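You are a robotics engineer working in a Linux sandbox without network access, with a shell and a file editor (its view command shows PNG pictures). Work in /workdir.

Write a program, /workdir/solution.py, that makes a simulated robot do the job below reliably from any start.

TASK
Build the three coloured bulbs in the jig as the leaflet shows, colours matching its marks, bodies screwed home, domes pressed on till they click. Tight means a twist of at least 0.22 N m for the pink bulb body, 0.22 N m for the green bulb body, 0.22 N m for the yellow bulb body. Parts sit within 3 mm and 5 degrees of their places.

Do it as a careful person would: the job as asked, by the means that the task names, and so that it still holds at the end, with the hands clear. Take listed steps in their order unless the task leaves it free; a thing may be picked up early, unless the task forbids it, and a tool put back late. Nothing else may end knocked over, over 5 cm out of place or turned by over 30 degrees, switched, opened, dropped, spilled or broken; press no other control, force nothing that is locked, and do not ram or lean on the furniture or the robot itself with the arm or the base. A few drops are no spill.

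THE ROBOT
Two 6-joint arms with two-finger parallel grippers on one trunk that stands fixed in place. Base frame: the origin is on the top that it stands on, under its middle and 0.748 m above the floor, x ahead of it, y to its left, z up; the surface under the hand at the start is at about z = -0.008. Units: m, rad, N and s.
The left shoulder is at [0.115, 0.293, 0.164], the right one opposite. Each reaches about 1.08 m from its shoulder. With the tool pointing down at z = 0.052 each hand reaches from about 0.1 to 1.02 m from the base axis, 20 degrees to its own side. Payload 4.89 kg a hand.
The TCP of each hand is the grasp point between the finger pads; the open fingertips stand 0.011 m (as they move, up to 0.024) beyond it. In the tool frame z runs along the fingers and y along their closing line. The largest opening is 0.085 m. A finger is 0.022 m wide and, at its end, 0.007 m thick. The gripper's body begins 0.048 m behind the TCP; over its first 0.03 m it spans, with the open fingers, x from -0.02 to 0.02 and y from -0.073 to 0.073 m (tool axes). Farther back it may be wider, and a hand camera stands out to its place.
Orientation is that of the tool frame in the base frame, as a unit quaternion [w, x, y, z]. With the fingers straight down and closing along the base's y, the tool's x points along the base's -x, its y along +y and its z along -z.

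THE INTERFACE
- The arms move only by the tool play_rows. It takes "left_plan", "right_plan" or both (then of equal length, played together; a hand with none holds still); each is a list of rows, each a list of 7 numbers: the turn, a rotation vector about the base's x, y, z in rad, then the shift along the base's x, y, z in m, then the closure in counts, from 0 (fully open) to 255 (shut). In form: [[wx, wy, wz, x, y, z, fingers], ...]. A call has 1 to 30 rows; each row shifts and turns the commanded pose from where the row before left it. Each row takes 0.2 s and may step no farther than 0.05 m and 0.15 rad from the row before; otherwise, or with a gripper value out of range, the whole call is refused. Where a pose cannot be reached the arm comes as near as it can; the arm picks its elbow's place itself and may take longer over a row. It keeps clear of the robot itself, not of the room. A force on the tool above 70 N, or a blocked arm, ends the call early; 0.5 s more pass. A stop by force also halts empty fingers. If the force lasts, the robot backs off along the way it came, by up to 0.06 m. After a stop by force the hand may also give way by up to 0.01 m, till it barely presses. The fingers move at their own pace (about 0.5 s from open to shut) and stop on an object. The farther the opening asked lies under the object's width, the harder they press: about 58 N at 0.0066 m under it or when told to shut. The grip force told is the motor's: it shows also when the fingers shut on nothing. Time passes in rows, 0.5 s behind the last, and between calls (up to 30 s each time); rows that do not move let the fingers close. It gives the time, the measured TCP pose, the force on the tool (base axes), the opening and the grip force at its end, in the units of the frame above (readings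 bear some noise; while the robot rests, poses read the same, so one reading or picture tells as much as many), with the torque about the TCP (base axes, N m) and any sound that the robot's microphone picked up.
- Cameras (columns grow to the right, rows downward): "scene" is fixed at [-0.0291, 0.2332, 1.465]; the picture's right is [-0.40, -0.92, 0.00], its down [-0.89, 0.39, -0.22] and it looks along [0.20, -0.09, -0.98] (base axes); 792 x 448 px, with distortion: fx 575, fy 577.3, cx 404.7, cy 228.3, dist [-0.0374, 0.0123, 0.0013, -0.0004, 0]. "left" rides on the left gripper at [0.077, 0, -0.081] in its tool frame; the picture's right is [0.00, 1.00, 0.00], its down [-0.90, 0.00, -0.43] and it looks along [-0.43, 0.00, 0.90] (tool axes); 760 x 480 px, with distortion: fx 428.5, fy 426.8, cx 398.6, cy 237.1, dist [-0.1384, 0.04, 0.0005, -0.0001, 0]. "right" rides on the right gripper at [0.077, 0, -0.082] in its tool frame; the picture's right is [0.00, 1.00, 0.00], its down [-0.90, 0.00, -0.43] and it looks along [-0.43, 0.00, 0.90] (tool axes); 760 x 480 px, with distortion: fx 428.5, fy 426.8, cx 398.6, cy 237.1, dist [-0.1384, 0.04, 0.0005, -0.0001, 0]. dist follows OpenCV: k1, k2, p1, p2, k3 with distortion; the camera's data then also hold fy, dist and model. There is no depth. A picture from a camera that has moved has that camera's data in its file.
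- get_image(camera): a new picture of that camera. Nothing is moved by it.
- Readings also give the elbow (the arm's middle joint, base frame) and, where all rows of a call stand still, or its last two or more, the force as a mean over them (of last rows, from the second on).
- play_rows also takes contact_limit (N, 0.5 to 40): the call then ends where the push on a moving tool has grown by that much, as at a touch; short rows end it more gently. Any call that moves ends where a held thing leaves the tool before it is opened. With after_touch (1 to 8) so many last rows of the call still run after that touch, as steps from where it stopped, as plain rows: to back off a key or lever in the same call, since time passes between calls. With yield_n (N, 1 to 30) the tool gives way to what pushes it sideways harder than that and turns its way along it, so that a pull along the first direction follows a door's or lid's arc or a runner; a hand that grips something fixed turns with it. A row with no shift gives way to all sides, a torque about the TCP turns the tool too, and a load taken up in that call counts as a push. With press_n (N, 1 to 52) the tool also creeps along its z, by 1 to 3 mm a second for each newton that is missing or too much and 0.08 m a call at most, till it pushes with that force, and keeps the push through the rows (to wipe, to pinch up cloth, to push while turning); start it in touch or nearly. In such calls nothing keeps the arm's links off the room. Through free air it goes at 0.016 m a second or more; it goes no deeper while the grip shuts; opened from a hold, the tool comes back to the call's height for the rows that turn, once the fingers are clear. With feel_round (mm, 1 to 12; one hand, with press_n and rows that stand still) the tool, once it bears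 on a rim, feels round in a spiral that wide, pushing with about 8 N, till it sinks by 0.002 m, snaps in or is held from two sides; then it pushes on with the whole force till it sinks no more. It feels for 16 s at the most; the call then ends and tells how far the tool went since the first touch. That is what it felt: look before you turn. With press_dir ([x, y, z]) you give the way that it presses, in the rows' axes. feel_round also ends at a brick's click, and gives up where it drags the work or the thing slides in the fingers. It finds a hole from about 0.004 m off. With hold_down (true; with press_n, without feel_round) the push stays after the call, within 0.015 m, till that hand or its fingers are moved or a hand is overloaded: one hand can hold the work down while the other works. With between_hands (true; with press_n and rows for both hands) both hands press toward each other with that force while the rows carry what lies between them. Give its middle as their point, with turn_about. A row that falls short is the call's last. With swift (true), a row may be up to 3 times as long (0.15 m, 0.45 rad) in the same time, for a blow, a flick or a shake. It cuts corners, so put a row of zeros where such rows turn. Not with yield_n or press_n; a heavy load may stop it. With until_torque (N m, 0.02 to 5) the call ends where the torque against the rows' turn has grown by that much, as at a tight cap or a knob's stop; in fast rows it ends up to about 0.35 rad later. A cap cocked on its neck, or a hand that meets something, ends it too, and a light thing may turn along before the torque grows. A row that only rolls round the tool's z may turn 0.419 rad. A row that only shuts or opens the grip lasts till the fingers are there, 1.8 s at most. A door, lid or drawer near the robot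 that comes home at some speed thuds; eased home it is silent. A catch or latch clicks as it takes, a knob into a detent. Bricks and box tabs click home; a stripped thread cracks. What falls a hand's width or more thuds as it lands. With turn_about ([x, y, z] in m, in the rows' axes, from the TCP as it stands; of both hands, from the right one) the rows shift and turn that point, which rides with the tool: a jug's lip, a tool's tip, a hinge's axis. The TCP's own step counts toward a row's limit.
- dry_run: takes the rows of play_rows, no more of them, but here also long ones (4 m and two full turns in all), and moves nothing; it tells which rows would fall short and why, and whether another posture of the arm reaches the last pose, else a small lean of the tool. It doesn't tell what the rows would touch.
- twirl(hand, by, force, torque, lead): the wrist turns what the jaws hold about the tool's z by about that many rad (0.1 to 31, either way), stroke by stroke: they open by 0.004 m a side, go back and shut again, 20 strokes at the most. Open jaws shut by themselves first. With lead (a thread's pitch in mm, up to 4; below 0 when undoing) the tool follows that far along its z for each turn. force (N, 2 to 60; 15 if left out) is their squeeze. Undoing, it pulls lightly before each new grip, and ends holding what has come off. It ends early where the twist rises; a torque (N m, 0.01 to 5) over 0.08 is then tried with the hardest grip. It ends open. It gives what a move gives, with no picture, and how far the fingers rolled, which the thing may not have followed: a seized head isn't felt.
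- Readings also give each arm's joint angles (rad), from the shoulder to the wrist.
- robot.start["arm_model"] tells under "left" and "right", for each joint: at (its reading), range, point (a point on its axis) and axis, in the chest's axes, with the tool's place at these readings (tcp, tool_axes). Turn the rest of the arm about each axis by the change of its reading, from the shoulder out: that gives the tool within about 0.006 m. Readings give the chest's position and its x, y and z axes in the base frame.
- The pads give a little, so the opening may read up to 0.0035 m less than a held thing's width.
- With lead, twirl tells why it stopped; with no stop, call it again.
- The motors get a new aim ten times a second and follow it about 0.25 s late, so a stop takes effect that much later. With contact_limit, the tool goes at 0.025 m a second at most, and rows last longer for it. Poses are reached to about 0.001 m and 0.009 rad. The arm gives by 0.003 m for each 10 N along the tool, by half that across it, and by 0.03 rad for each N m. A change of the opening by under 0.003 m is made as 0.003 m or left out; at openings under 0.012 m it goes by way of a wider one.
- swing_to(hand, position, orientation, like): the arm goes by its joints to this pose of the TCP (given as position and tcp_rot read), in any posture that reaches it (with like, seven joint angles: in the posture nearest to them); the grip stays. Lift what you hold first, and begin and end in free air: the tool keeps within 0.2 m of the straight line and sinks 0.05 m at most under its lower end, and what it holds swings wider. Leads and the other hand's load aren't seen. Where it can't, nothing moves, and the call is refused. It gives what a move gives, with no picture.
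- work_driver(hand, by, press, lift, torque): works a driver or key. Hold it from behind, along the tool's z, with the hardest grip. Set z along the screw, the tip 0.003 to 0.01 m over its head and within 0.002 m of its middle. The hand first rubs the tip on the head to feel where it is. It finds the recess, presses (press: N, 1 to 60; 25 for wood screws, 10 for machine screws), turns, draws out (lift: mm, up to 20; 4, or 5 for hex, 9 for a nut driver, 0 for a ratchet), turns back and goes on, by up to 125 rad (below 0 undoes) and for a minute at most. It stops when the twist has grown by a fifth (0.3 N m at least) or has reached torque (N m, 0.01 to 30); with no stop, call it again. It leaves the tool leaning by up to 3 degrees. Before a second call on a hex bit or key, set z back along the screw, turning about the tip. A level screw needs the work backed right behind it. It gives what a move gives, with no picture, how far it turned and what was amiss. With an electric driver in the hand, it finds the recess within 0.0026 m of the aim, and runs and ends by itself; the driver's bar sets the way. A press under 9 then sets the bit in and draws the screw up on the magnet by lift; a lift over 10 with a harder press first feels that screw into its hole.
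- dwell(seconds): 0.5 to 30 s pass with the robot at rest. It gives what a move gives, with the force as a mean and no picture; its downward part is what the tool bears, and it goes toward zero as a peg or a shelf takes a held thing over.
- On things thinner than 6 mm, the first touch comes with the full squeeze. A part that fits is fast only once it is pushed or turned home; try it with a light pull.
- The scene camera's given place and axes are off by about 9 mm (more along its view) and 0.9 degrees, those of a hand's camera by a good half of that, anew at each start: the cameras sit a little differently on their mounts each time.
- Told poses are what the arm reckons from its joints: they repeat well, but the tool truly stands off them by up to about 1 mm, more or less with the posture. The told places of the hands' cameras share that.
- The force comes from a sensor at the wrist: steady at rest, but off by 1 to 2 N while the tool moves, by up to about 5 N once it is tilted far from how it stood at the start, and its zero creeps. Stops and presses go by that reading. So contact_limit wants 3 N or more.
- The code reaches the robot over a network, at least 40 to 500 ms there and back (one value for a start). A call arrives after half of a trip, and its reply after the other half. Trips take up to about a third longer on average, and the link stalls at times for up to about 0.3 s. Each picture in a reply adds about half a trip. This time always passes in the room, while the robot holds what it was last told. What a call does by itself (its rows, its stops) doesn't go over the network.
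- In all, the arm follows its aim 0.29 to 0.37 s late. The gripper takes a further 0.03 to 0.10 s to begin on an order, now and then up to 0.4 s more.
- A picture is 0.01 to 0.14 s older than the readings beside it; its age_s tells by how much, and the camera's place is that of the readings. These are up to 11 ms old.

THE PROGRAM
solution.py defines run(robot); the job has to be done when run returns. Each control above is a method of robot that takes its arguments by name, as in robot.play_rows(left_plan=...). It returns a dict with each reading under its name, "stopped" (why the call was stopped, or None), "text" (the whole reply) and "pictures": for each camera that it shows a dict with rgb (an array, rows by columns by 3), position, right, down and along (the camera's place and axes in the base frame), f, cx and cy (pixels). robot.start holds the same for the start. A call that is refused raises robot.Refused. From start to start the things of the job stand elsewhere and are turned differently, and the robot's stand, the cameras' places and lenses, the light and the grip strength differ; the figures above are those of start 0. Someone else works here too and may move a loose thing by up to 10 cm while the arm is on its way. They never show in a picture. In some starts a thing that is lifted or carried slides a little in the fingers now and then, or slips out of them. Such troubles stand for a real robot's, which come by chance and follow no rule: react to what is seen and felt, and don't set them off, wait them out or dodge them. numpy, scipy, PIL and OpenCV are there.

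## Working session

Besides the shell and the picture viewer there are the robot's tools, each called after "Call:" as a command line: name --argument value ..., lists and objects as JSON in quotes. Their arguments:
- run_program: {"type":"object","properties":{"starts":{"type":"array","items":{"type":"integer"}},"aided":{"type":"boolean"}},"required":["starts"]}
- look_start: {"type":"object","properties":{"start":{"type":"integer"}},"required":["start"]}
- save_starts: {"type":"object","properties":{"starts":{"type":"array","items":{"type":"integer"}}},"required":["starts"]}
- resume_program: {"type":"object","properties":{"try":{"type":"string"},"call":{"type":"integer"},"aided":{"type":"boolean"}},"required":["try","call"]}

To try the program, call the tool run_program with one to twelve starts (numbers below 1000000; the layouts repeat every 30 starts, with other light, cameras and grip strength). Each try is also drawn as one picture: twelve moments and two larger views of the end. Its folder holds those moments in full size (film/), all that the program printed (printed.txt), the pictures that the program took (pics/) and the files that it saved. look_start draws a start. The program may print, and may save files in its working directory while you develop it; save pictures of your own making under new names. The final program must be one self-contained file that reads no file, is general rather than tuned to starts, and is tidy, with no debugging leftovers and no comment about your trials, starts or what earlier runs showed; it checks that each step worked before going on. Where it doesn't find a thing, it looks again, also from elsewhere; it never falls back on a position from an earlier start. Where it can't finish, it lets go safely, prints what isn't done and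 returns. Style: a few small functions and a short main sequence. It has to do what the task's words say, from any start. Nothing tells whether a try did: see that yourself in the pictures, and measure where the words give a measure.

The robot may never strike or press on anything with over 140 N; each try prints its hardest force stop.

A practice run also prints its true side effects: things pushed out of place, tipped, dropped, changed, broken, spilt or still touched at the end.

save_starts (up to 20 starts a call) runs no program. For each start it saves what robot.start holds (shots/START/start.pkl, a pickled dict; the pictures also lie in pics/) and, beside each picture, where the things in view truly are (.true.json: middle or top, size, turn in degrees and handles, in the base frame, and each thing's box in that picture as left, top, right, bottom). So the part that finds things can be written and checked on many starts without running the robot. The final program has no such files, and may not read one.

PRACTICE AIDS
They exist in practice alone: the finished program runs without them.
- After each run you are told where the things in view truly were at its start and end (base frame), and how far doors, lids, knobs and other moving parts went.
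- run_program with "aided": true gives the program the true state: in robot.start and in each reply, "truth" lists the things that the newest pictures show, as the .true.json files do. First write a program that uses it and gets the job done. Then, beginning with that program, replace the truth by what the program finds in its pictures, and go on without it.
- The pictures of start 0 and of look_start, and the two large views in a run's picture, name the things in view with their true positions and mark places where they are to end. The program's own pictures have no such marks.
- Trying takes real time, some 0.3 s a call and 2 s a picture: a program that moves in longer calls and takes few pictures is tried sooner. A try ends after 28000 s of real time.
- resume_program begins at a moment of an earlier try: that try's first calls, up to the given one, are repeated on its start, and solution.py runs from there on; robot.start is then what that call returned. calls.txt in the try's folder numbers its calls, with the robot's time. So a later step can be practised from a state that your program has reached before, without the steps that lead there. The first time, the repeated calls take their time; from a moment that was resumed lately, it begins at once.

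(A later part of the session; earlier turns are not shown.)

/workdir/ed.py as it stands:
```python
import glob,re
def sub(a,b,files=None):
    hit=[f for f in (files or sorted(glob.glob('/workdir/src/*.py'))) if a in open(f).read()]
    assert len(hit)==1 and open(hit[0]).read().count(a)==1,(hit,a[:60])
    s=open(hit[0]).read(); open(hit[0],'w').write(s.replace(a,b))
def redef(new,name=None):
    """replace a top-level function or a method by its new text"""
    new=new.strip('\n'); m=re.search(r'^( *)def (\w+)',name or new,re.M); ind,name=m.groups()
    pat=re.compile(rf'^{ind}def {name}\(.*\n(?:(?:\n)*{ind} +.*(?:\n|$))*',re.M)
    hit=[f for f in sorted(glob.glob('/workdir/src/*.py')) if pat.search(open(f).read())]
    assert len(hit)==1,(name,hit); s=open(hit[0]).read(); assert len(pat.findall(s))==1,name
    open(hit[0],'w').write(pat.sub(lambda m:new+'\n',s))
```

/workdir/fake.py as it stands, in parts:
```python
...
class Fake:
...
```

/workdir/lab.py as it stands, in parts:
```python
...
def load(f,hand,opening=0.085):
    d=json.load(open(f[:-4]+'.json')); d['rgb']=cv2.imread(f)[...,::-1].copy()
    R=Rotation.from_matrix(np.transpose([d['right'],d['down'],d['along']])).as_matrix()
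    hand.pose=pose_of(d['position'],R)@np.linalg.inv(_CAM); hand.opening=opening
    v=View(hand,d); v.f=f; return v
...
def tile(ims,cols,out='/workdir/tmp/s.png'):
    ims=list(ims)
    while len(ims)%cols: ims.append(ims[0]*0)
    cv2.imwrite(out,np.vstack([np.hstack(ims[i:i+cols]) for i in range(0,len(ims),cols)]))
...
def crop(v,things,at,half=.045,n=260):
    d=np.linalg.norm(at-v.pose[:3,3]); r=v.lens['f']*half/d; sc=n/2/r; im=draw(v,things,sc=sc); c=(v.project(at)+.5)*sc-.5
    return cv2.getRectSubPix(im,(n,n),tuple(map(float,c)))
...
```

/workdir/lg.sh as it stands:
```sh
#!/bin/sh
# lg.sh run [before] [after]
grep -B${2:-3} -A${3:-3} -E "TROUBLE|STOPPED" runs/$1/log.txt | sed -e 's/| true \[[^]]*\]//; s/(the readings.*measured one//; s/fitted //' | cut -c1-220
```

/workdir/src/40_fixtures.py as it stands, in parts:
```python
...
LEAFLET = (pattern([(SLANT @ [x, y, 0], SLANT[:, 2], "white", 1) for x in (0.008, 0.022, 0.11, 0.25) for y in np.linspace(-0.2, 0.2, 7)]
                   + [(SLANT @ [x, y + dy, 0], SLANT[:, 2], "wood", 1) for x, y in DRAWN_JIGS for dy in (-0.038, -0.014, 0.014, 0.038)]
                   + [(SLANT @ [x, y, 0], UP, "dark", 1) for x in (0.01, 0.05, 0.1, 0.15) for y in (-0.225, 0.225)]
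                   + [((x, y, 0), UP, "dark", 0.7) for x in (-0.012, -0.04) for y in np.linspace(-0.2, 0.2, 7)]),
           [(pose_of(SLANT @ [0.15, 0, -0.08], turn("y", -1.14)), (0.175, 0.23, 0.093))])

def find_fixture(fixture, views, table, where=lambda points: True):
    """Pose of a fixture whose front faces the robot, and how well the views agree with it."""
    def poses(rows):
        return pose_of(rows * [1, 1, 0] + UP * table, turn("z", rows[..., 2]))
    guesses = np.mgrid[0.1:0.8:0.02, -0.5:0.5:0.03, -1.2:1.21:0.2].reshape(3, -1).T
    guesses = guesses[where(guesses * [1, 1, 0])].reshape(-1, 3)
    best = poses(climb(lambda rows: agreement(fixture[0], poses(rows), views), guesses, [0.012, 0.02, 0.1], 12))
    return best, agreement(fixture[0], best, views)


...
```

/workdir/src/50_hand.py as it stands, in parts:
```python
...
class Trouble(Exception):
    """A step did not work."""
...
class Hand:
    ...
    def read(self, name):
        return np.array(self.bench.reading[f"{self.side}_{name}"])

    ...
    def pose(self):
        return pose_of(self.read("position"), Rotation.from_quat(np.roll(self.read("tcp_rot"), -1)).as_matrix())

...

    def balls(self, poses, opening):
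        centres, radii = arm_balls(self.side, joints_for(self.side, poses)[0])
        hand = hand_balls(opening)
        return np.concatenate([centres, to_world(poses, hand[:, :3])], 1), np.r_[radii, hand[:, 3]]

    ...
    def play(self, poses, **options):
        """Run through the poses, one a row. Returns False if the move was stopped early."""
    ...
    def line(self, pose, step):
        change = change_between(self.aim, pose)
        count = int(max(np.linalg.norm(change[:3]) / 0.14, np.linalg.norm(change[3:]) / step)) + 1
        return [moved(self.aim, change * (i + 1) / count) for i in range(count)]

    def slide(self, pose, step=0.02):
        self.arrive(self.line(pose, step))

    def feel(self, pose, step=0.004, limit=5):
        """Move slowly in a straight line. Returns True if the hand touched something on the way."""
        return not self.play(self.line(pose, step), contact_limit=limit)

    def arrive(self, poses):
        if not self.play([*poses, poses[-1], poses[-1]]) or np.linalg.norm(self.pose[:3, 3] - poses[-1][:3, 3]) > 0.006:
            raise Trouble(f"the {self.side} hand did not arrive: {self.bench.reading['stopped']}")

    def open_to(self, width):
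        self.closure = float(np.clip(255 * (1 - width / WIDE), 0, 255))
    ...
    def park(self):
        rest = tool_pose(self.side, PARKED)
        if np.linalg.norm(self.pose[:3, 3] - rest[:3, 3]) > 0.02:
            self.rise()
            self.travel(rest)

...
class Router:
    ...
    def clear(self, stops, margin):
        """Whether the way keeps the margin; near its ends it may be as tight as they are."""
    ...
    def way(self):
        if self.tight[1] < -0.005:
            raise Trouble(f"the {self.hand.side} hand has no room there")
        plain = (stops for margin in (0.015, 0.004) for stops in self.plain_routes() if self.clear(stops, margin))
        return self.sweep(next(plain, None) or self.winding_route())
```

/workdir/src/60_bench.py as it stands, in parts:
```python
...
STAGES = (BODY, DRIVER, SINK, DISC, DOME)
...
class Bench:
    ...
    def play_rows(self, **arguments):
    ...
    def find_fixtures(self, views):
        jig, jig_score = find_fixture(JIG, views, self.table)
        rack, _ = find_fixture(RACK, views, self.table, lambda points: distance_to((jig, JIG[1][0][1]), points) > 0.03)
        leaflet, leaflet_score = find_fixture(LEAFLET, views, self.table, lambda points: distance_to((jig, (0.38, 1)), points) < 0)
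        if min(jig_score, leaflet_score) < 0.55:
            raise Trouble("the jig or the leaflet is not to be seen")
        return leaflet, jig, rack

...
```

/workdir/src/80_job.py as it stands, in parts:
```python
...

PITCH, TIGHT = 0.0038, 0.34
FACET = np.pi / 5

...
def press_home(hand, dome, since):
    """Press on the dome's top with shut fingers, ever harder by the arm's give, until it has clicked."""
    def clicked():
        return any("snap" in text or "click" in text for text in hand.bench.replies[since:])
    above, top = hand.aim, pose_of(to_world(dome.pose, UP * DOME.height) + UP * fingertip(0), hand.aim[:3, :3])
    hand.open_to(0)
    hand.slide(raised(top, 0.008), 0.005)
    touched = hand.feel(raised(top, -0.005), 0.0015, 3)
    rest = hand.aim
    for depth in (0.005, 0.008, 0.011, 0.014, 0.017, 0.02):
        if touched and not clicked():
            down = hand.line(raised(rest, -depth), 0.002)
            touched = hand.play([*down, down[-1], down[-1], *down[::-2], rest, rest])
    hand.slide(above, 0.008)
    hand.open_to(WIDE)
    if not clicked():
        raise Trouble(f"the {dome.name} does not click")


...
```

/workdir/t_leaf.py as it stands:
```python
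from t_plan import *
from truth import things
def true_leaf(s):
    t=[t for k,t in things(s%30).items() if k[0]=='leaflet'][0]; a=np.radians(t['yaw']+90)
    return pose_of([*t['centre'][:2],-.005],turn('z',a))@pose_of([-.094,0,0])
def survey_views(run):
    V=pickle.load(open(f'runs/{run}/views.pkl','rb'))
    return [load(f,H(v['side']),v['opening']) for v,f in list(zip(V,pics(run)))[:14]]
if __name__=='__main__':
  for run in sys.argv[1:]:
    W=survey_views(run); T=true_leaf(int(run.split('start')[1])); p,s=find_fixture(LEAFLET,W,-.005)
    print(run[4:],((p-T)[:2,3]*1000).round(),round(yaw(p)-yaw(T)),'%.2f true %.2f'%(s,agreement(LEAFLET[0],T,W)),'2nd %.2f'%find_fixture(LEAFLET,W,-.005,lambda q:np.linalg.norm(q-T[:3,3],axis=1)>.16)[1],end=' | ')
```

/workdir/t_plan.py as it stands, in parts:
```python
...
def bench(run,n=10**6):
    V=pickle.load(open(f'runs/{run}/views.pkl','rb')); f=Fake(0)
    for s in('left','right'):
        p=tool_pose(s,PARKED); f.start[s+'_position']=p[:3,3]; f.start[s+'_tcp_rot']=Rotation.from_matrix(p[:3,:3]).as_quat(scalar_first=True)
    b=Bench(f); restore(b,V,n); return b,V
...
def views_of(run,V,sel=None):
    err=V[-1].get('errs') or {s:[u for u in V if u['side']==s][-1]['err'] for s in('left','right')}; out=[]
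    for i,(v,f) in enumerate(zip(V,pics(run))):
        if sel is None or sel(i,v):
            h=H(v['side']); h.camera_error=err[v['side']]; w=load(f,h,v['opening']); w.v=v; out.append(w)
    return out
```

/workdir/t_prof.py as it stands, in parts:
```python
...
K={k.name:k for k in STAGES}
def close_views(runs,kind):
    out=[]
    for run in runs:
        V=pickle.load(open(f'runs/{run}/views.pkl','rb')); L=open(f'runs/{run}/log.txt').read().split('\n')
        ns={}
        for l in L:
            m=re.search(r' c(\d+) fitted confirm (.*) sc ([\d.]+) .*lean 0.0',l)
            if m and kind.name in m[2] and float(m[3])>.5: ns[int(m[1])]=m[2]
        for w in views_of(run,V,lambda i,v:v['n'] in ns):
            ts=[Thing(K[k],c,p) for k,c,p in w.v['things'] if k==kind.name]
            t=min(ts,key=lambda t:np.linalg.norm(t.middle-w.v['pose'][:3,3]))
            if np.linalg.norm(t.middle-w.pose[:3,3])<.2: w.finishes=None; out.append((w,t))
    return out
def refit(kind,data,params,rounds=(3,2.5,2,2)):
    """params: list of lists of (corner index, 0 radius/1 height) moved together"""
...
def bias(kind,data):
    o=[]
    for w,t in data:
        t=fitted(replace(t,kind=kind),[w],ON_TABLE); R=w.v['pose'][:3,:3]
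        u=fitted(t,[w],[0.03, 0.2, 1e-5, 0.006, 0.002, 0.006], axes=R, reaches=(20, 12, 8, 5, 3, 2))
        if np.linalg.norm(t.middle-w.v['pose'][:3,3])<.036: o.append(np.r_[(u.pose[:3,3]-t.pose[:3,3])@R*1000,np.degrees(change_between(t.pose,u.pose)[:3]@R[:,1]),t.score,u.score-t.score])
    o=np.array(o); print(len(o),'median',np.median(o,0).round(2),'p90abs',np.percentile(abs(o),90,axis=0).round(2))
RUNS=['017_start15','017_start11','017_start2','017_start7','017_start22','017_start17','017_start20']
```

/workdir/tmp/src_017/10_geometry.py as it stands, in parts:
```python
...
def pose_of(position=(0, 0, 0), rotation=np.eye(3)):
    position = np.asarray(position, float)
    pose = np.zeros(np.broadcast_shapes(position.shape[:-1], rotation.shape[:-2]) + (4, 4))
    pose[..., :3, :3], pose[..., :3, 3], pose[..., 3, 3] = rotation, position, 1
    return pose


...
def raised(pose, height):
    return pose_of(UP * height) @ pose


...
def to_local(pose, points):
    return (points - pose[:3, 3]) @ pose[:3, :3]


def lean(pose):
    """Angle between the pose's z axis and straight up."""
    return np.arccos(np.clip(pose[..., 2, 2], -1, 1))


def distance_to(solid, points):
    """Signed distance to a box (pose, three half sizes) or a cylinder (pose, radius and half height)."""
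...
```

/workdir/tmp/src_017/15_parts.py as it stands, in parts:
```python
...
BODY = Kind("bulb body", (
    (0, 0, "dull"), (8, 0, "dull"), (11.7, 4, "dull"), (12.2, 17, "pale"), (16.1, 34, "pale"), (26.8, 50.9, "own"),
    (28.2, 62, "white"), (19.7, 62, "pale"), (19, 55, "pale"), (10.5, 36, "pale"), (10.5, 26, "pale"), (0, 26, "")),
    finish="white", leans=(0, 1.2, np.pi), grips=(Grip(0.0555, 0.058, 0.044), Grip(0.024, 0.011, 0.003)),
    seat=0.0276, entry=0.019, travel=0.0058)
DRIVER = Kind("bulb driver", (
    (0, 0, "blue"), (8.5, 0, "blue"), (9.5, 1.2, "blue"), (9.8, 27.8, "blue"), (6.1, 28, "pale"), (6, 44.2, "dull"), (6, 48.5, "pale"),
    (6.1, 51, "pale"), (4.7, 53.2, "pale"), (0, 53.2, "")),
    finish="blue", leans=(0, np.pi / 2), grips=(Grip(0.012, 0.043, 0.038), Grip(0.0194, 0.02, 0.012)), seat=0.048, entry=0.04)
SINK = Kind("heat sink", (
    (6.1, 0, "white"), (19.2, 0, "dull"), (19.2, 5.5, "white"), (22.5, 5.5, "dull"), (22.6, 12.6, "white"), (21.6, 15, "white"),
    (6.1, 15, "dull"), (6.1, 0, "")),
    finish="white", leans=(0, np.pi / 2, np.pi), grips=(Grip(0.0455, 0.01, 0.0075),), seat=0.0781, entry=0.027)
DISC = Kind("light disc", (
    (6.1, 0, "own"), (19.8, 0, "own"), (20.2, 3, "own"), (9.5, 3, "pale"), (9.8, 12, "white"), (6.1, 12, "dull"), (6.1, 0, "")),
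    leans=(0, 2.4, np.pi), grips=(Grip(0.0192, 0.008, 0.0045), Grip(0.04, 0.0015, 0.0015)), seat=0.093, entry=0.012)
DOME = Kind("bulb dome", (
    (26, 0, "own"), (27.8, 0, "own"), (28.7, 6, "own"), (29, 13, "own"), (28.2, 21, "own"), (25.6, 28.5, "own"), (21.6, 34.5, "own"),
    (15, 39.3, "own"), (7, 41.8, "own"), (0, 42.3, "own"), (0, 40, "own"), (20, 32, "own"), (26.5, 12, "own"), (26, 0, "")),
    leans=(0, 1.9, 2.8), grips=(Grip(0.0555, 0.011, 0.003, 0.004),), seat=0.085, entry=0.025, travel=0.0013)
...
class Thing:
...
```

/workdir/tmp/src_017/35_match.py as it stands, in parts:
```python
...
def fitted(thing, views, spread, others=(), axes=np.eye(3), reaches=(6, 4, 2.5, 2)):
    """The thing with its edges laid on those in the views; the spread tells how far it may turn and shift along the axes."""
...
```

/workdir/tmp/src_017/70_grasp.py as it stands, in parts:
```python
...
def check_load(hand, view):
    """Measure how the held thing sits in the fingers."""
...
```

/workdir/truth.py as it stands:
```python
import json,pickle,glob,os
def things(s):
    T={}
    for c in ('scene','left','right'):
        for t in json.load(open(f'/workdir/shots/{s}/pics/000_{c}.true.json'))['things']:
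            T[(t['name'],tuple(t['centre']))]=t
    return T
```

```bash
cd /workdir && cat > tmp/b.py <<'E'
from t_prof import *
D=close_views(RUNS,SINK)
k=replace(SINK,outline=((7.2, 0, "white"), (18, 0, "dull"), (19.4, 5.2, "white"), (23, 5.2, "dull"), (23, 13, "pale"), (21.6, 15, "white"),(6.3, 15, "dull"), (7.2, 0, "")))
k=refit(k,D,[[(0,0),(7,0)],[(6,0)],[(2,1),(3,1)],[(3,0),(4,0)],[(4,1)],[(5,0)]],(3,2.5,2,2))
bias(k,D)
for kind in (DISC,DRIVER,BODY,DOME):
    D=close_views(RUNS,kind); print(kind.name); bias(kind,D)
    n=len(kind.outline)
    P=[[(i,0)] for i in range(n) if kind.outline[i][0]>0]+[[(i,1)] for i in range(n) if 0<kind.outline[i][1]]
    k=refit(kind,D,P,(3,2.5,2,2)); bias(k,D)
E
time python - < tmp/b.py | awk '!/^score/{if(p)print p; p=""; print; next}{p=$0}'
```

```text
score 0.855 [(7.22, 0), (18, 0), (19.4, 5.69), (22.99, 5.69), (22.99, 13.06), (21.56, 15), (6.33, 15), (7.22, 0)]
26 median [ 0.12  0.01 -0.1   0.12  0.85  0.  ] p90abs [0.34 0.06 0.56 0.29 0.88 0.01]
light disc
22 median [ 0.18  0.   -0.25  0.24  0.87  0.  ] p90abs [0.43 0.04 0.52 0.44 0.89 0.02]
score 0.873 [(6.56, 0), (19.9, 0), (20.21, 3.0), (9.62, 3.0), (9.65, 12.12), (6.34, 12.19), (3.1, 0)]
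22 median [-0.04 -0.    0.06  0.02  0.87  0.  ] p90abs [0.31 0.02 0.57 0.24 0.9  0.01]
bulb driver
20 median [0.02 0.01 0.64 0.71 0.85 0.  ] p90abs [0.36 0.11 1.13 0.94 0.87 0.01]
score 0.864 [(0, 0), (8.5, 0), (9.94, 1.45), (9.74, 27.34), (6.29, 28.29), (5.85, 43.64), (6.06, 48.59), (6.01, 50.96), (4.59, 52.89), (0, 53.2)]
20 median [-0.1   0.    0.36  0.18  0.86 -0.  ] p90abs [0.41 0.06 0.73 0.32 0.87 0.01]
bulb body
21 median [-0.29  0.04 -0.01 -0.48  0.77  0.02] p90abs [0.6  0.16 0.38 0.61 0.81 0.06]
score 0.831 [(0, 0), (8.0, 0), (12.57, 6.06), (12.5, 16.9), (16.77, 33.76), (27.51, 51.22), (28.33, 61.61), (19.91, 61.83), (17.8, 55.45), (9.74, 35.04), (10.05, 26.19), (0, 26.0)]
21 median [-0.14  0.02  0.05 -0.22  0.81  0.01] p90abs [0.33 0.09 0.46 0.3  0.84 0.04]
bulb dome
23 median [ 0.82 -0.03 -0.52  3.01  0.82  0.03] p90abs [1.03 0.08 0.67 3.47 0.85 0.1 ]
score 0.892 [(25.99, 0), (28.29, 0), (29.21, 5.55), (29.28, 14.99), (27.91, 22.76), (25.6, 27.84), (22.91, 33.1), (15.12, 39.46), (7.0, 41.8), (0, 42.3), (0, 40.0), (20.0, 32.0), (26.5, 12.0), (26.0, 0)]
23 median [ 0.   -0.01  0.01 -0.05  0.89  0.  ] p90abs [0.23 0.05 0.27 0.51 0.9  0.  ]
real	0m28.203s
user	0m27.783s
sys	0m0.593s
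```

```bash
cd /workdir && cat > tmp/e.py <<'E'
from ed import *
sub('''    (6.1, 0, "white"), (19.2, 0, "dull"), (19.2, 5.5, "white"), (22.5, 5.5, "dull"), (22.6, 12.6, "white"), (21.6, 15, "white"),
    (6.1, 15, "dull"), (6.1, 0, "")),''','''    (7.2, 0, "white"), (18, 0, "dull"), (19.4, 5.6, "white"), (23, 5.6, "dull"), (23, 13.05, "pale"), (21.55, 15, "white"),
    (6.3, 15, "dull"), (7.2, 0, "")),''')
sub('''(6.1, 0, "own"), (19.8, 0, "own"), (20.2, 3, "own"), (9.5, 3, "pale"), (9.8, 12, "white"), (6.1, 12, "dull"), (6.1, 0, "")),''',
    '''(6.5, 0, "own"), (19.9, 0, "own"), (20.2, 3, "own"), (9.6, 3, "pale"), (9.65, 12.1, "white"), (6.35, 12.1, "dull"), (6.5, 0, "")),''')
sub('''(9.5, 1.2, "blue"), (9.8, 27.8, "blue"), (6.1, 28, "pale"), (6, 44.2, "dull"), (6, 48.5, "pale"),
    (6.1, 51, "pale"), (4.7, 53.2, "pale"), (0, 53.2, "")),''','''(9.8, 1.4, "blue"), (9.75, 27.4, "blue"), (6.2, 28.2, "pale"), (5.9, 43.7, "dull"), (6, 48.5, "pale"),
    (6, 51, "pale"), (4.6, 53, "pale"), (0, 53, "")),''')
sub('''(26, 0, "own"), (27.8, 0, "own"), (28.7, 6, "own"), (29, 13, "own"), (28.2, 21, "own"), (25.6, 28.5, "own"), (21.6, 34.5, "own"),
    (15, 39.3, "own"),''','''(26, 0, "own"), (28.3, 0, "own"), (29.2, 5.5, "own"), (29.3, 15, "own"), (27.9, 22.8, "own"), (25.7, 27.9, "own"), (22.9, 33, "own"),
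    (15.1, 39.4, "own"),''')
sub('''(11.7, 4, "dull"), (12.2, 17, "pale"), (16.1, 34, "pale"), (26.8, 50.9, "own"),
    (28.2, 62, "white"), (19.7, 62, "pale"), (19, 55, "pale"), (10.5, 36, "pale"), (10.5, 26, "pale"), (0, 26, "")),''',
'''(11.9, 4.3, "dull"), (12.4, 17, "pale"), (16.5, 34, "pale"), (27.4, 51.2, "own"),
    (28.3, 61.8, "white"), (19.9, 61.8, "pale"), (18, 55.4, "pale"), (10, 35.2, "pale"), (10, 26, "pale"), (0, 26, "")),''')
E
python - < tmp/e.py; cat > tmp/b.py <<'E'
from t_prof import *
for kind in STAGES:
    D=close_views(['016_start15','016_start20','016_start3','016_start9','015_start0','015_start5'],kind); print(kind.name); bias(kind,D)
E
python - < tmp/b.py; sed -n '/==== pink bulb dome/,/==== green bulb dome/p' runs/017_start11/log.txt | sed -e 's/| true \[[^]]*\]//; s/fitted //' | cut -c1-200
```

```text
bulb body
15 median [-0.33  0.05  0.26 -0.11  0.81  0.  ] p90abs [0.56 0.16 0.63 0.25 0.82 0.02]
bulb driver
14 median [-0.12 -0.02  0.53  0.34  0.86  0.  ] p90abs [0.43 0.07 1.09 0.43 0.88 0.01]
heat sink
14 median [-0.12  0.01  0.33  0.1   0.85 -0.  ] p90abs [0.42 0.03 0.75 0.26 0.88 0.01]
light disc
12 median [ 0.02 -0.   -0.02  0.08  0.88 -0.  ] p90abs [0.28 0.02 0.46 0.17 0.9  0.01]
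bulb dome
17 median [-0.   -0.01 -0.05 -0.24  0.9   0.  ] p90abs [0.35 0.06 0.58 0.64 0.9  0.03]
  883.1 c405 plan_grasp ==== pink bulb dome [ 0.452 -0.131  0.02 ] right tilt 0 open 0.077
  887.6 c408 confirm pink bulb dome sc 0.76 d [-0.2, -0.3, 0.0] lean 0.0  tilt 0 err [0.5, 0.3, 0.3]
  892.2 c410 feel False off [0.4, 0.2, 1.4] F [0.3 0.3 1. ]
  892.2 c411 confirm pink bulb dome sc 0.79 d [-0.1, 0.0, 0.0] lean 0.0  tilt 0 err [0.4, 0.3, 0.3]
  894.7 c413 close_on 0.0524 4.4
  896.7 c414 feel False off [-0.3, -0.1, 0.5] F [ 0.4 -0.3 -0.3]
  901.6 c416 check_load pink bulb dome sc 0.56 0.62 0.61 lean 0.3 0.0524 4.4  tilt 0 err [1.1, 0.4, 0.2]
  901.6 c416 seat_of pink bulb body sc 0.74 d [0.4, -0.1, -0.0] lean 0.0  tilt 0 err [0.1, 0.0, -0.0]
  905.5 c418 feel False off [0.1, -0.3, 0.2] F [0.  0.2 0.6]
  907.6 c419 feel True off [0.3, -0.2, 4.0] F [0.8 0.2 1.2]
  911.5 c422 check_built pink bulb dome sc 0.83 d [0.4, 0.3, 1.7] lean 0.3  tilt 0 err [0.1, 0.3, -0.3]
  916.9 c425 feel True off [0.1, 0.3, 6.7] F [ 0.9 -0.2  1. ]
  942.5 c433 TROUBLE in press_home : the pink bulb dome does not click ['0.56', '0.62', '0.61'] [([0.33, 0.21, 0.17], 0.0848, 0.0)]
  965.4 c442 find_parts pink bulb dome 
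  980.6 c448 notice_on_bulbs pink bulb dome sc 0.97 d [0.6, 0.0, 2.6] lean 0.6  tilt 0 err [0.3, 0.1, 0.6]
  980.6 c448 notice_on_bulbs pink bulb dome sc 0.97 d [0.6, 0.0, -2.7] lean 0.7  tilt 0 err [0.3, 0.1, 0.6]
  980.6 c448 notice_on_bulbs pink bulb dome sc 0.97 d [0.6, 0.0, -10.7] lean 0.7  tilt 0 err [0.3, 0.1, 0.6]
  980.6 c448 notice_on_bulbs pink bulb dome sc 0.41 d [-0.0, -0.1, -1.3] lean 2.0  tilt 0 err [-23.2, -97.7, -3.3]
  980.6 c448 notice_on_bulbs pink bulb dome sc 0.41 d [-0.0, -0.1, -6.6] lean 1.9  tilt 0 err [-23.2, -97.7, -3.3]
  980.6 c448 notice_on_bulbs pink bulb dome sc 0.22 d [-3.0, -4.8, -1.8] lean 6.4  tilt 0 err [-26.2, -102.3, 9.5]
  980.6 c448 notice_on_bulbs pink bulb dome sc 0.45 d [-0.0, -0.8, -2.2] lean 3.0  tilt 0 err [-47.2, -195.1, -4.1]
  980.6 c448 notice_on_bulbs pink bulb dome sc 0.46 d [0.1, -0.6, -7.2] lean 2.4  tilt 0 err [-47.1, -194.9, -3.9]
  980.6 c448 notice_on_bulbs pink bulb dome sc 0.22 d [-2.3, -2.1, 4.6] lean 3.9  tilt 0 err [-49.5, -196.4, 15.9]
  980.6 c448 plan_grasp ==== pink bulb dome [0.331 0.21  0.107] left tilt 1 open 0.077
 1005.7 c454 confirm pink bulb dome sc 0.88 d [-0.5, 0.2, 0.0] lean 0.7  tilt 0 err [-0.2, 0.3, 0.6]
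 1010.4 c456 feel False off [-0.1, -0.5, 0.2] F [0.2 1.1 0.6]
 1010.4 c457 confirm pink bulb dome sc 0.78 d [-0.4, -0.1, -0.0] lean 0.7  tilt 0 err [-0.6, 0.2, 0.6]
 1012.9 c459 close_on 0.0568 27.3
 1016.8 c462 check_built pink bulb dome sc 0.89 d [0.6, 0.3, 1.9] lean 0.5  tilt 0 err [0.3, 0.4, -0.0]
 1022.2 c465 feel True off [0.0, -0.4, 6.6] F [0.  0.7 1.2]
 1035.2 c470 HEARD heard: snap 18
 1042.8 c473 check_built pink bulb dome sc 0.86 d [0.3, -0.2, 0.9] lean 0.1  tilt 0 err [0.0, -0.1, -0.0]
 1042.8 c473 plan_grasp ==== green bulb dome [ 0.183 -0.292  0.02 ] left tilt 0 open 0.077
```

```bash
cd /workdir; for r in runs/01[567]*; do echo -n "$r: "; grep -E "HEARD|==== .*dome" $r/log.txt | sed -E 's/.*(left|right) tilt.*/\1/; s/.*heard: //' | tr '\n' ' '; echo; done; sed -n '424,434p' runs/017_start11/calls.txt | cut -c1-200; cat state.py
```

```text
runs/015_start0: right right right right right right right right 
runs/015_start3: right right right right right right right right 
runs/015_start5: right snap 13 right snap 15 right snap 13 
runs/015_start9: 
runs/016_start15: 
runs/016_start20: 
runs/016_start3: right snap 12 right snap 9 right snap 12 
runs/016_start9: right snap 16 left snap 21 left right 
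runs/017_start11: right left snap 18 left snap 18 right snap 18 
runs/017_start15: right snap 8 left snap 8 right snap 8 
runs/017_start17: right snap 12 right snap 9 left snap 8 
runs/017_start2: right snap 16 left snap 13 right snap 12 
runs/017_start20: right snap 8 right snap 8 left snap 8 
runs/017_start22: right right snap 13 right snap 16 right right snap 13 
runs/017_start4: right snap 13 
runs/017_start7: right snap 8 left snap 9 left snap 9 
424 914.8 s play_rows
425 916.9 s play_rows
426 919.5 s play_rows
427 922.6 s play_rows
428 925.9 s play_rows
429 929.9 s play_rows
430 934.2 s play_rows
431 939.2 s play_rows
432 940.9 s play_rows
433 942.5 s play_rows
434 948.3 s play_rows
"""offline: rebuild a Bench from views.pkl"""
KINDS={k.name:k for k in STAGES}
def restore(b,V,n):
    V=[v for v in V if v['n']<=n]; v=dict(V[-1]); v.update(v.get('last',{}) if n>v['n'] else {})
    b.table,b.fixed,b.headroom=v['table'],list(v['fixed']),0.001
    if b.fixed[0][1][0]==0.168:
        S=turn("y", -np.arctan2(0.265, 0.193)); L=b.fixed[0][0]@np.linalg.inv(pose_of(S@[0.164,0,-0.08],S))
        b.fixed[0]=(L@LEAFLET[1][0][0],LEAFLET[1][0][1]); b.fixed+=walls(L[0,3]+.22)
    for h in b.hands: h.camera_error=v['errs'][h.side] if 'errs' in v else [u for u in V if u['side']==h.side][-1]['err']
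    jig=b.fixed[1][0]; b.bulbs={c:[Thing(SOCKET,'',jig@s)] for c,s in zip(COLOURS,SOCKETS)}; b.loose=[]
    for k,c,p in sorted(v['things'],key=lambda t:STAGES.index(KINDS[t[0]])):
        t=Thing(KINDS[k],c,p); on=[u for u in b.bulbs.values() if np.linalg.norm((u[0].middle-t.middle)[:2])<.004]
        (on[0] if on else b.loose).append(t)
```

```bash
cd /workdir && cat > solution.py <<'E'
import numpy as np
def run(robot):
    z0=robot.start['right_position'][2]; d=0
    def show(tag,r):
        tx=r['text']; print(tag,round((r['right_position'][2]-z0)*1000,1),r['right_force'],r['right_opening'],(r['stopped'] or '')[:40],tx[tx.index('heard'):][:20].split('\n')[0] if 'heard' in tx else '')
        return 'snap' in tx or r['stopped']
    for s in (5,5,5,3,2,2,2,2,2,2):
        d+=s; r=robot.play_rows(right_plan=[[0,0,0,0,0,-s/2000,255]]*2+[[0,0,0,0,0,0,255]]*3)
        if show(d,r): break
    show('up',robot.play_rows(right_plan=[[0,0,0,0,0,d/4000+.002,255]]*4+[[0,0,0,0,0,0,255]]*3))
E
```

```text
(no output)
```

Call:
resume_program --try "017_start11" --call 425

```text
start 11: the program ran to its end; ended at 930 s after 7 calls; force stops 0; side effects: none; picture: runs/018_start11/film.png
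truly, at the start (base frame, m): bulb driver middle [0.26, 0.266, 0.026], turned 137.0 degrees; heat sink middle [0.533, 0.109, 0.007], turned 94.0 degrees; bulb driver middle [0.262, 0.59, 0.026], turned 133.0 degrees; heat sink middle [0.477, 0.262, 0.007], turned 103.0 degrees; green light disc middle [0.184, -0.167, 0.005], turned 41.0 degrees; bulb driver middle [0.392, 0.318, 0.026], turned -60.0 degrees; heat sink middle [0.4, 0.434, 0.007], turned 67.0 degrees; yellow light disc middle [0.337, -0.348, 0.005], turned -151.0 degrees; pink bulb body middle [0.375, 0.16, 0.024], turned 79.0 degrees; pink bulb dome middle [0.451, -0.132, 0.02], turned 122.0 degrees; green bulb body middle [0.45, -0.28, 0.03], turned 64.0 degrees; green bulb dome middle [0.183, -0.292, 0.02], turned 137.0 degrees; yellow bulb body middle [0.226, 0.196, 0.03], turned -149.0 degrees; yellow bulb dome middle [0.282, -0.16, 0.02], turned 42.0 degrees; leaflet middle [0.685, 0.012, 0.132], turned -97.0 degrees
truly, at the end (base frame, m): heat sink middle [0.308, 0.112, 0.085], turned 79.0 degrees; heat sink middle [0.331, 0.21, 0.085], turned 89.0 degrees; green light disc middle [0.307, 0.113, 0.098], turned 57.0 degrees; bulb driver middle [0.307, 0.112, 0.074], turned -90.0 degrees; heat sink middle [0.285, 0.015, 0.085], turned -9.0 degrees; yellow light disc middle [0.285, 0.016, 0.098], turned -90.0 degrees; pink bulb body middle [0.331, 0.21, 0.052], turned 139.0 degrees; pink bulb dome middle [0.331, 0.21, 0.105], turned 166.0 degrees; green bulb body middle [0.308, 0.113, 0.052], turned -71.0 degrees; green bulb dome middle [0.183, -0.292, 0.02], turned 137.0 degrees; yellow bulb body middle [0.284, 0.015, 0.052], turned 16.0 degrees; yellow bulb dome middle [0.282, -0.16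, 0.02], turned 42.0 degrees; leaflet middle [0.685, 0.012, 0.132], turned -97.0 degrees
5 -0.2 [0.0, -0.9, 11.0] 0.0  
10 -0.3 [0.0, -1.4, 21.2] 0.0  
15 -0.4 [-1.5, -3.6, 31.5] 0.0  
18 -0.5 [-2.8, -4.5, 35.6] 0.0  
20 -0.7 [-2.3, -5.1, 39.6] 0.0  
22 -1.3 [-3.4, -7.2, 43.5] 0.0  heard: snap
up 8.0 [0.6, -0.2, -0.1] 0.0
```

```bash
cd /workdir && cat > tmp/e.py <<'E'
from ed import *
sub('''    rest = hand.aim
    for depth in (0.005, 0.008, 0.011, 0.014, 0.017, 0.02):
        if touched and not clicked():
            down = hand.line(raised(rest, -depth), 0.002)
            touched = hand.play([*down, down[-1], down[-1], *down[::-2], rest, rest])
    hand.slide(above, 0.008)
''','''    depth = 0.0
    while touched and not clicked() and hand.read("force")[2] < HARDEST_PRESS and depth < 0.04:
        touched = hand.play([raised(hand.aim, -0.0015), *[raised(hand.aim, -0.003)] * 3])
        depth += 0.003
    hand.play(hand.line(raised(hand.aim, depth + 0.002), 0.005))
    hand.slide(above, 0.008)
''')
sub('''PITCH, TIGHT = 0.0038, 0.34
''','''PITCH, TIGHT, HARDEST_PRESS = 0.0038, 0.34, 54
''')
E
python - < tmp/e.py; ./lg.sh 017_start2 5 8; ./lg.sh 017_start22 3 3 | head -40;  ./lg.sh 017_start15 4 8 | head -14
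```

```text
  693.8 c291 plan_grasp ==== heat sink [0.222 0.419 0.003] right tilt 0 open 0.068
  705.1 c295 winding_route 7
  723.9 c299 confirm heat sink sc 0.81 d [0.1, 0.4, 0.0] lean 0.0  tilt 0 err [0.5, 0.8, -0.7]
  726.9 c301 feel False off [0.6, 0.1, 19.4] F [-0.4 -0.3 -0.3]
  726.9 c302 confirm heat sink sc 0.76 d [-0.1, -0.3, 0.0] lean 0.0  tilt 0 err [0.4, 0.4, -0.7]
  729.3 c304 TROUBLE in close_on : the right fingers did not close on the part ['0.72', '0.77', '0.77'] [([0.223, 0.42, 0.044], 0.0349, 0.1)]
  732.8 c306 winding_route 6
  790.9 c321 find_parts  heat sink [0.222 0.42  0.005] 0 sc 0.74
  790.9 c321 plan_grasp ==== heat sink [0.222 0.42  0.003] right tilt 0 open 0.068
  800.6 c325 confirm heat sink sc 0.82 d [-0.1, -0.2, 0.0] lean 0.0  tilt 0 err [0.0, 0.6, -0.7]
  804.5 c327 feel False off [0.1, -0.0, 0.5] F [-0.2 -0.1 -0.5]
  804.5 c328 confirm heat sink sc 0.78 d [0.2, -0.3, 0.0] lean 0.0  tilt 0 err [0.2, 0.3, -0.7]
  806.9 c330 close_on 0.0456 69.4
  808.6 c331 feel False off [-0.0, -0.1, -0.1] F [-0.5 -1.  -1.2]
--
 1056.2 c441 check_built yellow light disc sc 0.89 d [0.3, 0.6, -0.3] lean 0.0  tilt 0 err [1.1, 0.0, -0.4]
 1056.2 c441 plan_grasp ==== pink bulb dome [ 0.383 -0.166  0.017] right tilt 0 open 0.077
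 1061.3 c444 confirm pink bulb dome sc 0.84 d [-0.4, -0.6, 0.0] lean 0.0  tilt 0 err [0.9, -0.1, -0.0]
 1065.9 c446 feel False off [0.2, -0.5, 0.8] F [-0.2  0.2 -0.3]
 1065.9 c447 confirm pink bulb dome sc 0.85 d [-0.2, -0.1, 0.0] lean 0.0  tilt 0 err [0.7, -0.3, -0.0]
 1065.9 c448 STOPPED stopped in row 1 (right hand): the held thing left the tool; the commanded pose is now the measured one
 1069.0 c449 close_on 0.0524 7.7
 1070.7 c450 feel False off [-0.2, 0.1, -0.2] F [-0.5 -1.2 -0.7]
 1076.3 c452 check_load pink bulb dome sc 0.49 0.61 0.61 lean 0.2 0.0524 8.0  tilt 0 err [0.1, 0.9, 0.4]
 1076.3 c452 seat_of pink bulb body sc 0.72 d [-0.1, 0.0, -0.0] lean 0.0  tilt 0 err [1.3, 0.5, -0.4]
 1080.2 c454 feel False off [0.3, -0.0, -0.1] F [-0.4 -0.5 -1. ]
 1082.0 c455 feel True off [-0.6, 0.2, 5.1] F [-2.1  0.8 -1.3]
 1085.8 c458 check_built pink bulb dome sc 0.89 d [-0.0, 0.3, 1.8] lean 0.4  tilt 0 err [1.3, 0.7, -0.5]
 1091.0 c461 feel True off [-0.1, 0.4, 7.0] F [-0.6 -1.   0.5]
--
 1107.2 c468 check_built pink bulb dome sc 0.87 d [-0.2, 0.3, 0.9] lean 0.1  tilt 0 err [1.1, 0.7, 0.6]
 1107.2 c468 plan_grasp ==== green bulb dome [0.497 0.165 0.017] left tilt 0 open 0.077
 1135.3 c475 confirm green bulb dome sc 0.77 d [-0.6, -0.4, 0.0] lean 0.0  tilt 0 err [-0.3, 0.2, -0.0]
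 1139.9 c477 feel False off [0.2, 0.3, 0.3] F [-0.1  0.   0.7]
 1139.9 c478 confirm green bulb dome sc 0.82 d [-0.3, 0.2, 0.0] lean 0.0  tilt 0 err [-0.5, 0.4, -0.0]
 1139.9 c479 STOPPED stopped in row 1 (left hand): the held thing left the tool; the commanded pose is now the measured one
 1142.9 c480 close_on 0.0528 7.3
 1144.7 c481 feel False off [-0.2, 0.1, -0.4] F [-0.3 -0.2 -0.2]
 1148.5 c483 check_load green bulb dome sc 0.48 0.61 0.67 lean 0.0 0.0528 6.4  tilt 0 err [-0.6, -0.4, 0.2]
 1148.5 c483 seat_of green bulb body sc 0.73 d [-0.7, 0.1, -0.0] lean 0.0  tilt 0 err [0.0, 0.7, -0.4]
 1153.0 c485 feel False off [-0.1, -0.1, -0.5] F [-0.5 -0.2  0.3]
 1155.2 c486 feel True off [0.1, -0.7, 3.8] F [-0.4 -1.4  0.3]
 1159.0 c489 check_built green bulb dome sc 0.88 d [-0.1, 0.4, 1.4] lean 0.5  tilt 0 err [0.6, -0.0, -0.9]
 1164.6 c492 feel True off [-0.1, -0.2, 6.8] F [-0.3 -0.5  1.1]
  788.3 c307 check_built heat sink sc 0.57 d [0.3, 1.0, 0.1] lean 0.1  tilt 0 err [-0.4, 0.3, 0.3]
  788.3 c307 plan_grasp ==== heat sink [0.077 0.11  0.005] left tilt 0 open 0.068
  812.2 c314 confirm heat sink sc 0.03 d [0.1, -0.3, 0.0] lean 0.0  tilt 0 err [6.8, -61.4, 0.1]
  812.2 c314 TROUBLE in take_hold : the heat sink is not where it was ['0.79', '0.79', '0.79'] [([0.077, 0.111, 0.06], 0.0675, 0.1)]
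  833.1 c323 find_parts  heat sink [0.07  0.172 0.005] 0 sc 0.73
  833.1 c323 plan_grasp ==== heat sink [0.07  0.172 0.005] right tilt 0 open 0.068
  864.4 c330 confirm heat sink sc 0.80 d [-0.3, -0.2, 0.0] lean 0.0  tilt 0 err [0.0, 0.4, 0.1]
--
 1044.7 c410 confirm pink bulb dome sc 0.76 d [0.2, -0.0, 0.0] lean 0.0  tilt 0 err [-0.0, 0.8, -0.3]
 1047.8 c412 close_on 0.0528 5.8
 1050.6 c413 feel False off [0.4, 0.1, 0.1] F [-0.8  0.3 -0.1]
 1053.0 c415 TROUBLE in check_load : the pink bulb dome is not in the fingers as it should be ['0.38', '0.44', '0.44'] [([0.379, -0.508, 0.041], 0.0522, 7.9)]
 1058.7 c417 feel True off [-0.0, 0.3, 1.1] F [-1.3  0.   0.6]
 1063.0 c419 plan_grasp ==== pink bulb dome [ 0.38  -0.51   0.019] right tilt 0 open 0.077
 1066.6 c422 confirm pink bulb dome sc 0.85 d [-0.1, 0.7, 0.0] lean 0.0  tilt 0 err [-0.1, 0.7, -0.3]
--
 1185.3 c478 confirm yellow bulb dome sc 0.77 d [0.3, 0.2, 0.0] lean 0.0  tilt 0 err [0.7, 0.7, -0.3]
 1188.5 c480 close_on 0.0514 8.4
 1190.5 c481 feel False off [0.4, -0.1, -0.2] F [-0.8  0.3 -0.7]
 1193.7 c483 TROUBLE in check_load : the yellow bulb dome is not in the fingers as it should be ['0.27', '0.25', '0.46'] [([0.38, -0.568, 0.043], 0.0514, 7.9)]
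 1199.5 c485 feel True off [-0.1, -0.0, 1.1] F [-1.2 -0.2  0.5]
 1203.7 c487 plan_grasp ==== yellow bulb dome [ 0.38  -0.57   0.019] right tilt 0 open 0.077
 1207.9 c490 confirm yellow bulb dome sc 0.87 d [-0.0, 0.1, 0.0] lean 0.0  tilt 0 err [-0.0, 0.1, -0.3]
  177.6 c69 find_parts  heat sink [0.509 0.024 0.   ] 0 sc 0.75 [ 0.145  0.156 -0.   ] 0 sc 0.73 [ 0.156  0.029 -0.   ] 0 sc 0.70
  177.6 c69 plan_grasp ==== green bulb body [ 0.358 -0.14   0.012] right tilt 17 open 0.046
  197.0 c72 confirm green bulb body sc 0.78 d [-0.2, 0.2, -0.5] lean 73.6  tilt 74 err [-0.2, -0.5, -0.4]
  201.3 c74 feel True off [-1.3, -1.2, 6.5] F [-0.1  0.9  1.1]
  201.3 c74 TROUBLE in take_hold : the fingers touched something beside the green bulb body [] [([0.354, -0.124, 0.028], 0.0464, 0.0)]
  227.5 c86 find_parts green bulb body [ 0.358 -0.14   0.011] 73 sc 0.78
  227.5 c86 plan_grasp ==== green bulb body [ 0.358 -0.14   0.011] right tilt 15 open 0.036
  233.6 c89 confirm green bulb body sc 0.77 d [0.0, 0.0, 0.1] lean 73.2  tilt 74 err [-0.2, -0.6, -0.4]
  238.1 c91 feel False off [-0.2, -0.1, 0.9] F [-0.4  1.   0.8]
  238.1 c92 confirm green bulb body sc 0.76 d [-0.1, 0.2, -0.1] lean 73.4  tilt 74 err [-0.3, -0.4, -0.5]
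  240.7 c94 close_on 0.0249 59.0
  242.5 c95 feel False off [0.0, -0.1, 0.3] F [-0.2  0.9 -0.3]
  248.3 c97 check_load green bulb body sc 0.85 0.86 0.86 lean 68.8 0.0249 59.7  tilt 70 err [0.0, -0.3, -0.8]
--
```

```bash
cd /workdir && cat > tmp/e.py <<'E'
from ed import *
redef('''
    def feel(self, pose, step=0.004, limit=5):
        """Move slowly in a straight line. Returns True if the hand touched something on the way."""
        touched = not self.play(self.line(pose, step), contact_limit=limit)
        if not touched and not self.is_at(pose):
            raise Trouble(f"the {self.side} hand does not reach there")
        return touched
''')
redef('''
    def arrive(self, poses):
        if not self.play([*poses, poses[-1], poses[-1]]) or not self.is_at(poses[-1]):
            raise Trouble(f"the {self.side} hand did not arrive: {self.bench.reading['stopped'] or 'out of reach'}")
''')
sub('''    def balls(self, poses, opening):''','''    def is_at(self, pose):
        return np.linalg.norm(self.pose[:3, 3] - pose[:3, 3]) < 0.006

    def balls(self, poses, opening):''')
sub('''        if np.linalg.norm(self.pose[:3, 3] - rest[:3, 3]) > 0.02:''','''        if not self.is_at(rest):''')
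sub('''def find_fixture(fixture, views, table, where=lambda points: True):''','''def find_fixture(fixture, views, table, where=lambda points: True, step=0.02):''')
sub('''np.mgrid[0.1:0.8:0.02, -0.5:0.5:0.03, -1.2:1.21:0.2]''','''np.mgrid[0.1:0.8:step, -0.5:0.5:1.5 * step, -1.2:1.21:10 * step]''')
sub('''        leaflet, leaflet_score = find_fixture(LEAFLET, views, self.table, lambda points: distance_to((jig, (0.38, 1)), points) < 0)
''','''        beyond = (pose_of(jig[:3, 3] + [0.28, 0, 0]), (0.14, 0.25, 1))
        leaflet, leaflet_score = find_fixture(LEAFLET, views, self.table, lambda points: distance_to(beyond, points) < 0, 0.012)
''')
E
python - < tmp/e.py; cat > t_leaf2.py <<'E'
from t_leaf import *
for run in sys.argv[1:]:
    W=survey_views(run); T=true_leaf(int(run.split('start')[1])); b=Bench(Fake(0))
    t0=time.time(); p,jig,rack=b.find_fixtures(W)
    print(run[4:],(T-jig)[:2,3].round(2),'err',((p-T)[:2,3]*1000).round(),round(yaw(p)-yaw(T)),'%.1fs'%(time.time()-t0),end=' | ')
E
ls runs | grep -E "01[567]" | xargs -P 2 -n 8 python t_leaf2.py; cat > t_load.py <<'E'
from t_prof import *
def load_views(run,kind):
    V=pickle.load(open(f'runs/{run}/views.pkl','rb')); L=open(f'runs/{run}/log.txt').read()
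    ns={int(m) for m in re.findall(r' c(\d+) (?:check_load|TROUBLE in check_load).*'+kind.name,L)}
    return views_of(run,V,lambda i,v:v['n'] in ns and v['load'])
class HH:
    def holds(s): return True
if __name__=='__main__':
  _f=fitted; S=[]
  import lab
  def g(*a,**k): r=_f(*a,**k); S.append(round(r.score,2)); return r
  lab.fitted=g
  for run in sys.argv[2:] or RUNS:
    for w in load_views(run,globals()[sys.argv[1]]):
        h=HH(); h.pose=w.v['pose']; k,c,p=w.v['load']; h.load=Thing(K[k],c,p.copy()); h.opening=w.v['opening']; S.clear(); ok=''
        try: check_load(h,w)
        except Trouble: ok='FAIL'
        t=replace(h.load,pose=h.pose@h.load.pose); tr=min([u for u in w.v['truth'] if u['name']==t.name],key=lambda u:np.linalg.norm(t.middle-u['centre']))
        print(run[4:],w.v['n'],np.array(S),w.v['opening'],'d',((h.load.pose-p)[:3,3]*1000).round(1),'lean %.1f'%np.degrees(lean(t.pose)),tr['tilt'],'err',((t.middle-tr['centre'])*1000).round(1),ok)
E
echo; python t_load.py DOME
```

```text
start0 [ 0.28 -0.11] err [-3. -1.] 1 5.0s | start3 [0.29 0.06] err [1. 1.] 1 4.6s | start5 [ 0.28 -0.11] err [-1.  4.] 0 4.7s | start9 [0.26 0.03] err [-1.  2.] 0 4.6s | start15 [ 0.3  -0.07] err [-1.  0.] -1 4.4s | start20 [ 0.28 -0.06] err [ 1. -3.] 1 4.6s | start3 [0.29 0.06] err [-0.  1.] 1 4.7s | start9 [0.26 0.03] err [-1.  2.] 0 4.6s | start11 [ 0.29 -0.09] err [ 6. -1.] 0 5.1s | start15 [ 0.3  -0.07] err [-0.  1.] 0 4.6s | start17 [0.28 0.06] err [-1. -2.] 0 4.7s | start2 [ 0.28 -0.04] err [3. 0.] 0 4.7s | start20 [ 0.28 -0.06] err [ 1. -3.] 1 4.7s | start22 [0.24 0.08] err [ 4. -0.] 0 4.7s | start4 [ 0.28 -0.  ] err [ 2. -4.] 0 4.6s | start7 [ 0.28 -0.11] err [1. 3.] 0 4.5s | 
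start15 612 [0.61 0.6  0.62] 0.0528 d [-0.1  0.5 -0.1] lean 0.2 0 err [-0.1  0.9  0.1] 
start15 639 [0.59 0.58 0.7 ] 0.0536 d [-0.3  0.6  0. ] lean 0.0 0 err [ 1.8 -0.6  0.1] 
start15 665 [0.5  0.56 0.57] 0.0539 d [-0.5 -0.3  0.2] lean 0.2 0 err [0.2 0.1 0.4] 
start11 416 [0.5  0.57 0.56] 0.0524 d [-0.9 -0.2  0.1] lean 0.3 0 err [0.9 0.9 0. ] 
start11 484 [0.43 0.64 0.62] 0.0528 d [-3.5  0.3  2.8] lean 7.5 0 err [ 0.8 -0.1 -3.6] 
start11 515 [0.62 0.68 0.55] 0.0528 d [-0.7 -0.6  0.1] lean 0.1 0 err [ 1.7  0.4 -0.7] 
start2 452 [0.35 0.58 0.58] 0.0524 d [-4.4 -0.2  1.9] lean 8.0 0 err [ 1.5  0.8 -1.7] 
start2 483 [0.46 0.57 0.6 ] 0.0528 d [-0.6 -0.5  0. ] lean 0.0 0 err [-0.2 -0.1  0.1] 
start2 512 [0.41 0.57 0.62] 0.0528 d [-4.3  0.1  2.1] lean 9.1 0 err [ 0.5  0.7 -2.9] 
start7 433 [0.38 0.6  0.6 ] 0.0532 d [-4.  -0.   1.5] lean 10.2 0 err [ 0.1 -0.2 -2.3] 
start7 461 [0.37 0.54 0.49] 0.0524 d [0. 0. 0.] lean 0.1 0 err [ 0.5 -0.7  0.4] FAIL
start7 485 [0.41 0.58 0.48] 0.0528 d [-0.1  0.6  0.1] lean 0.2 0 err [ 1.3 -0.1 -0.4] 
start22 415 [0.26 0.43 0.48] 0.0522 d [-2.5 -0.2  3.3] lean 4.5 0 err [ 0.4 -0.4 -3.1] 
start22 430 [0.45 0.55 0.53] 0.0525 d [ 0.4  0.3 -0. ] lean 0.1 0 err [-1.4 -0.4  0.3] 
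start22 456 [0.42 0.58 0.5 ] 0.0525 d [0.4 0.2 0. ] lean 0.2 0 err [-0.7 -0.2 -0.3] 
start22 483 [0.26 0.42 0.29] 0.0514 d [0. 0. 0.] lean 0.2 0 err [0.1 0.1 0. ] FAIL
start22 498 [0.42 0.54 0.47] 0.0511 d [0.4 0.1 0.2] lean 0.2 0 err [-0.9 -0.1  0.2] 
start17 406 [0.6  0.58 0.59] 0.0538 d [-1.  -0.7 -0.1] lean 0.2 0 err [ 0.6 -0.4 -0.7] 
start17 431 [0.59 0.56 0.57] 0.0538 d [-1.  -0.7 -0.1] lean 0.4 0 err [ 0.9 -0.8 -0.7] 
start17 459 [0.62 0.66 0.67] 0.0538 d [-0.6  0.8  0. ] lean 0.3 0 err [ 0.8 -0.1  0.1] 
start20 405 [0.65 0.73 0.72] 0.0553 d [-1.3 -0.3  0.3] lean 0.1 0 err [ 0.4  0.2 -0.6] 
start20 428 [0.67 0.71 0.68] 0.0553 d [-0.4 -0.4  0.5] lean 0.1 0 err [-0.2  0.6 -1.3] 
start20 455 [0.77 0.75 0.79] 0.0547 d [-1.1 -0.1  0.4] lean 0.1 0 err [-0.3 -1.4 -0.6] 
```

```bash
cd /workdir && cat > tmp/e.py <<'E'
from ed import *
sub('''    return (points - pose[:3, 3]) @ pose[:3, :3]''','''    return (points - pose[:3, 3]) @ np.linalg.inv(pose[:3, :3]).T''')
E
python - < tmp/e.py; cat > tmp/b.py <<'E'
from t_load import *
ims=[]
for run in RUNS:
  for w in load_views(run,DOME):
    k,c,p=w.v['load']; best=(0,)
    for ex in np.arange(0,.13,.02):
      for ey in np.arange(0,.13,.02):
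        q=pose_of(p[:3,3],np.diag([1+ex,1-ey,1])@p[:3,:3]); t=fitted(Thing(DOME,c,w.v['pose']@q),[w],[0.005, 0.01, 1e-5, 0.002, 0.001, 0.0005],axes=w.v['pose'][:3,:3],reaches=(6,3,2))
        if t.score>best[0]: best=(t.score,ex,ey,t)
    print(run[4:],w.v['n'],w.v['opening'],np.round(best[:3],2))
    if w.v['n'] in (461,483) and run!='017_start2': ims+=[crop(w,[Thing(DOME,c,w.v['pose']@p)],t.middle,.04,420),crop(w,[best[3]],t.middle,.04,420)]
tile(ims,2)
E
time python - < tmp/b.py
```

```text
start15 612 0.0528 [0.87 0.02 0.04]
start15 639 0.0536 [0.82 0.02 0.04]
start15 665 0.0539 [0.87 0.02 0.04]
start11 416 0.0524 [0.86 0.   0.04]
start11 484 0.0528 [0.81 0.   0.06]
start11 515 0.0528 [0.85 0.02 0.04]
start2 452 0.0524 [0.84 0.   0.08]
start2 483 0.0528 [0.84 0.   0.08]
start2 512 0.0528 [0.85 0.   0.08]
start7 433 0.0532 [0.84 0.   0.06]
start7 461 0.0524 [0.85 0.   0.08]
start7 485 0.0528 [0.84 0.   0.08]
start22 415 0.0522 [0.86 0.   0.1 ]
start22 430 0.0525 [0.82 0.   0.06]
start22 456 0.0525 [0.86 0.02 0.08]
start22 483 0.0514 [0.86 0.02 0.1 ]
start22 498 0.0511 [0.85 0.02 0.08]
start17 406 0.0538 [0.84 0.02 0.04]
start17 431 0.0538 [0.84 0.   0.06]
start17 459 0.0538 [0.87 0.   0.04]
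start20 405 0.0553 [0.86 0.   0.04]
start20 428 0.0553 [0.83 0.   0.04]
start20 455 0.0547 [0.87 0.   0.02]
real	0m11.700s
user	0m11.766s
sys	0m0.112s
```

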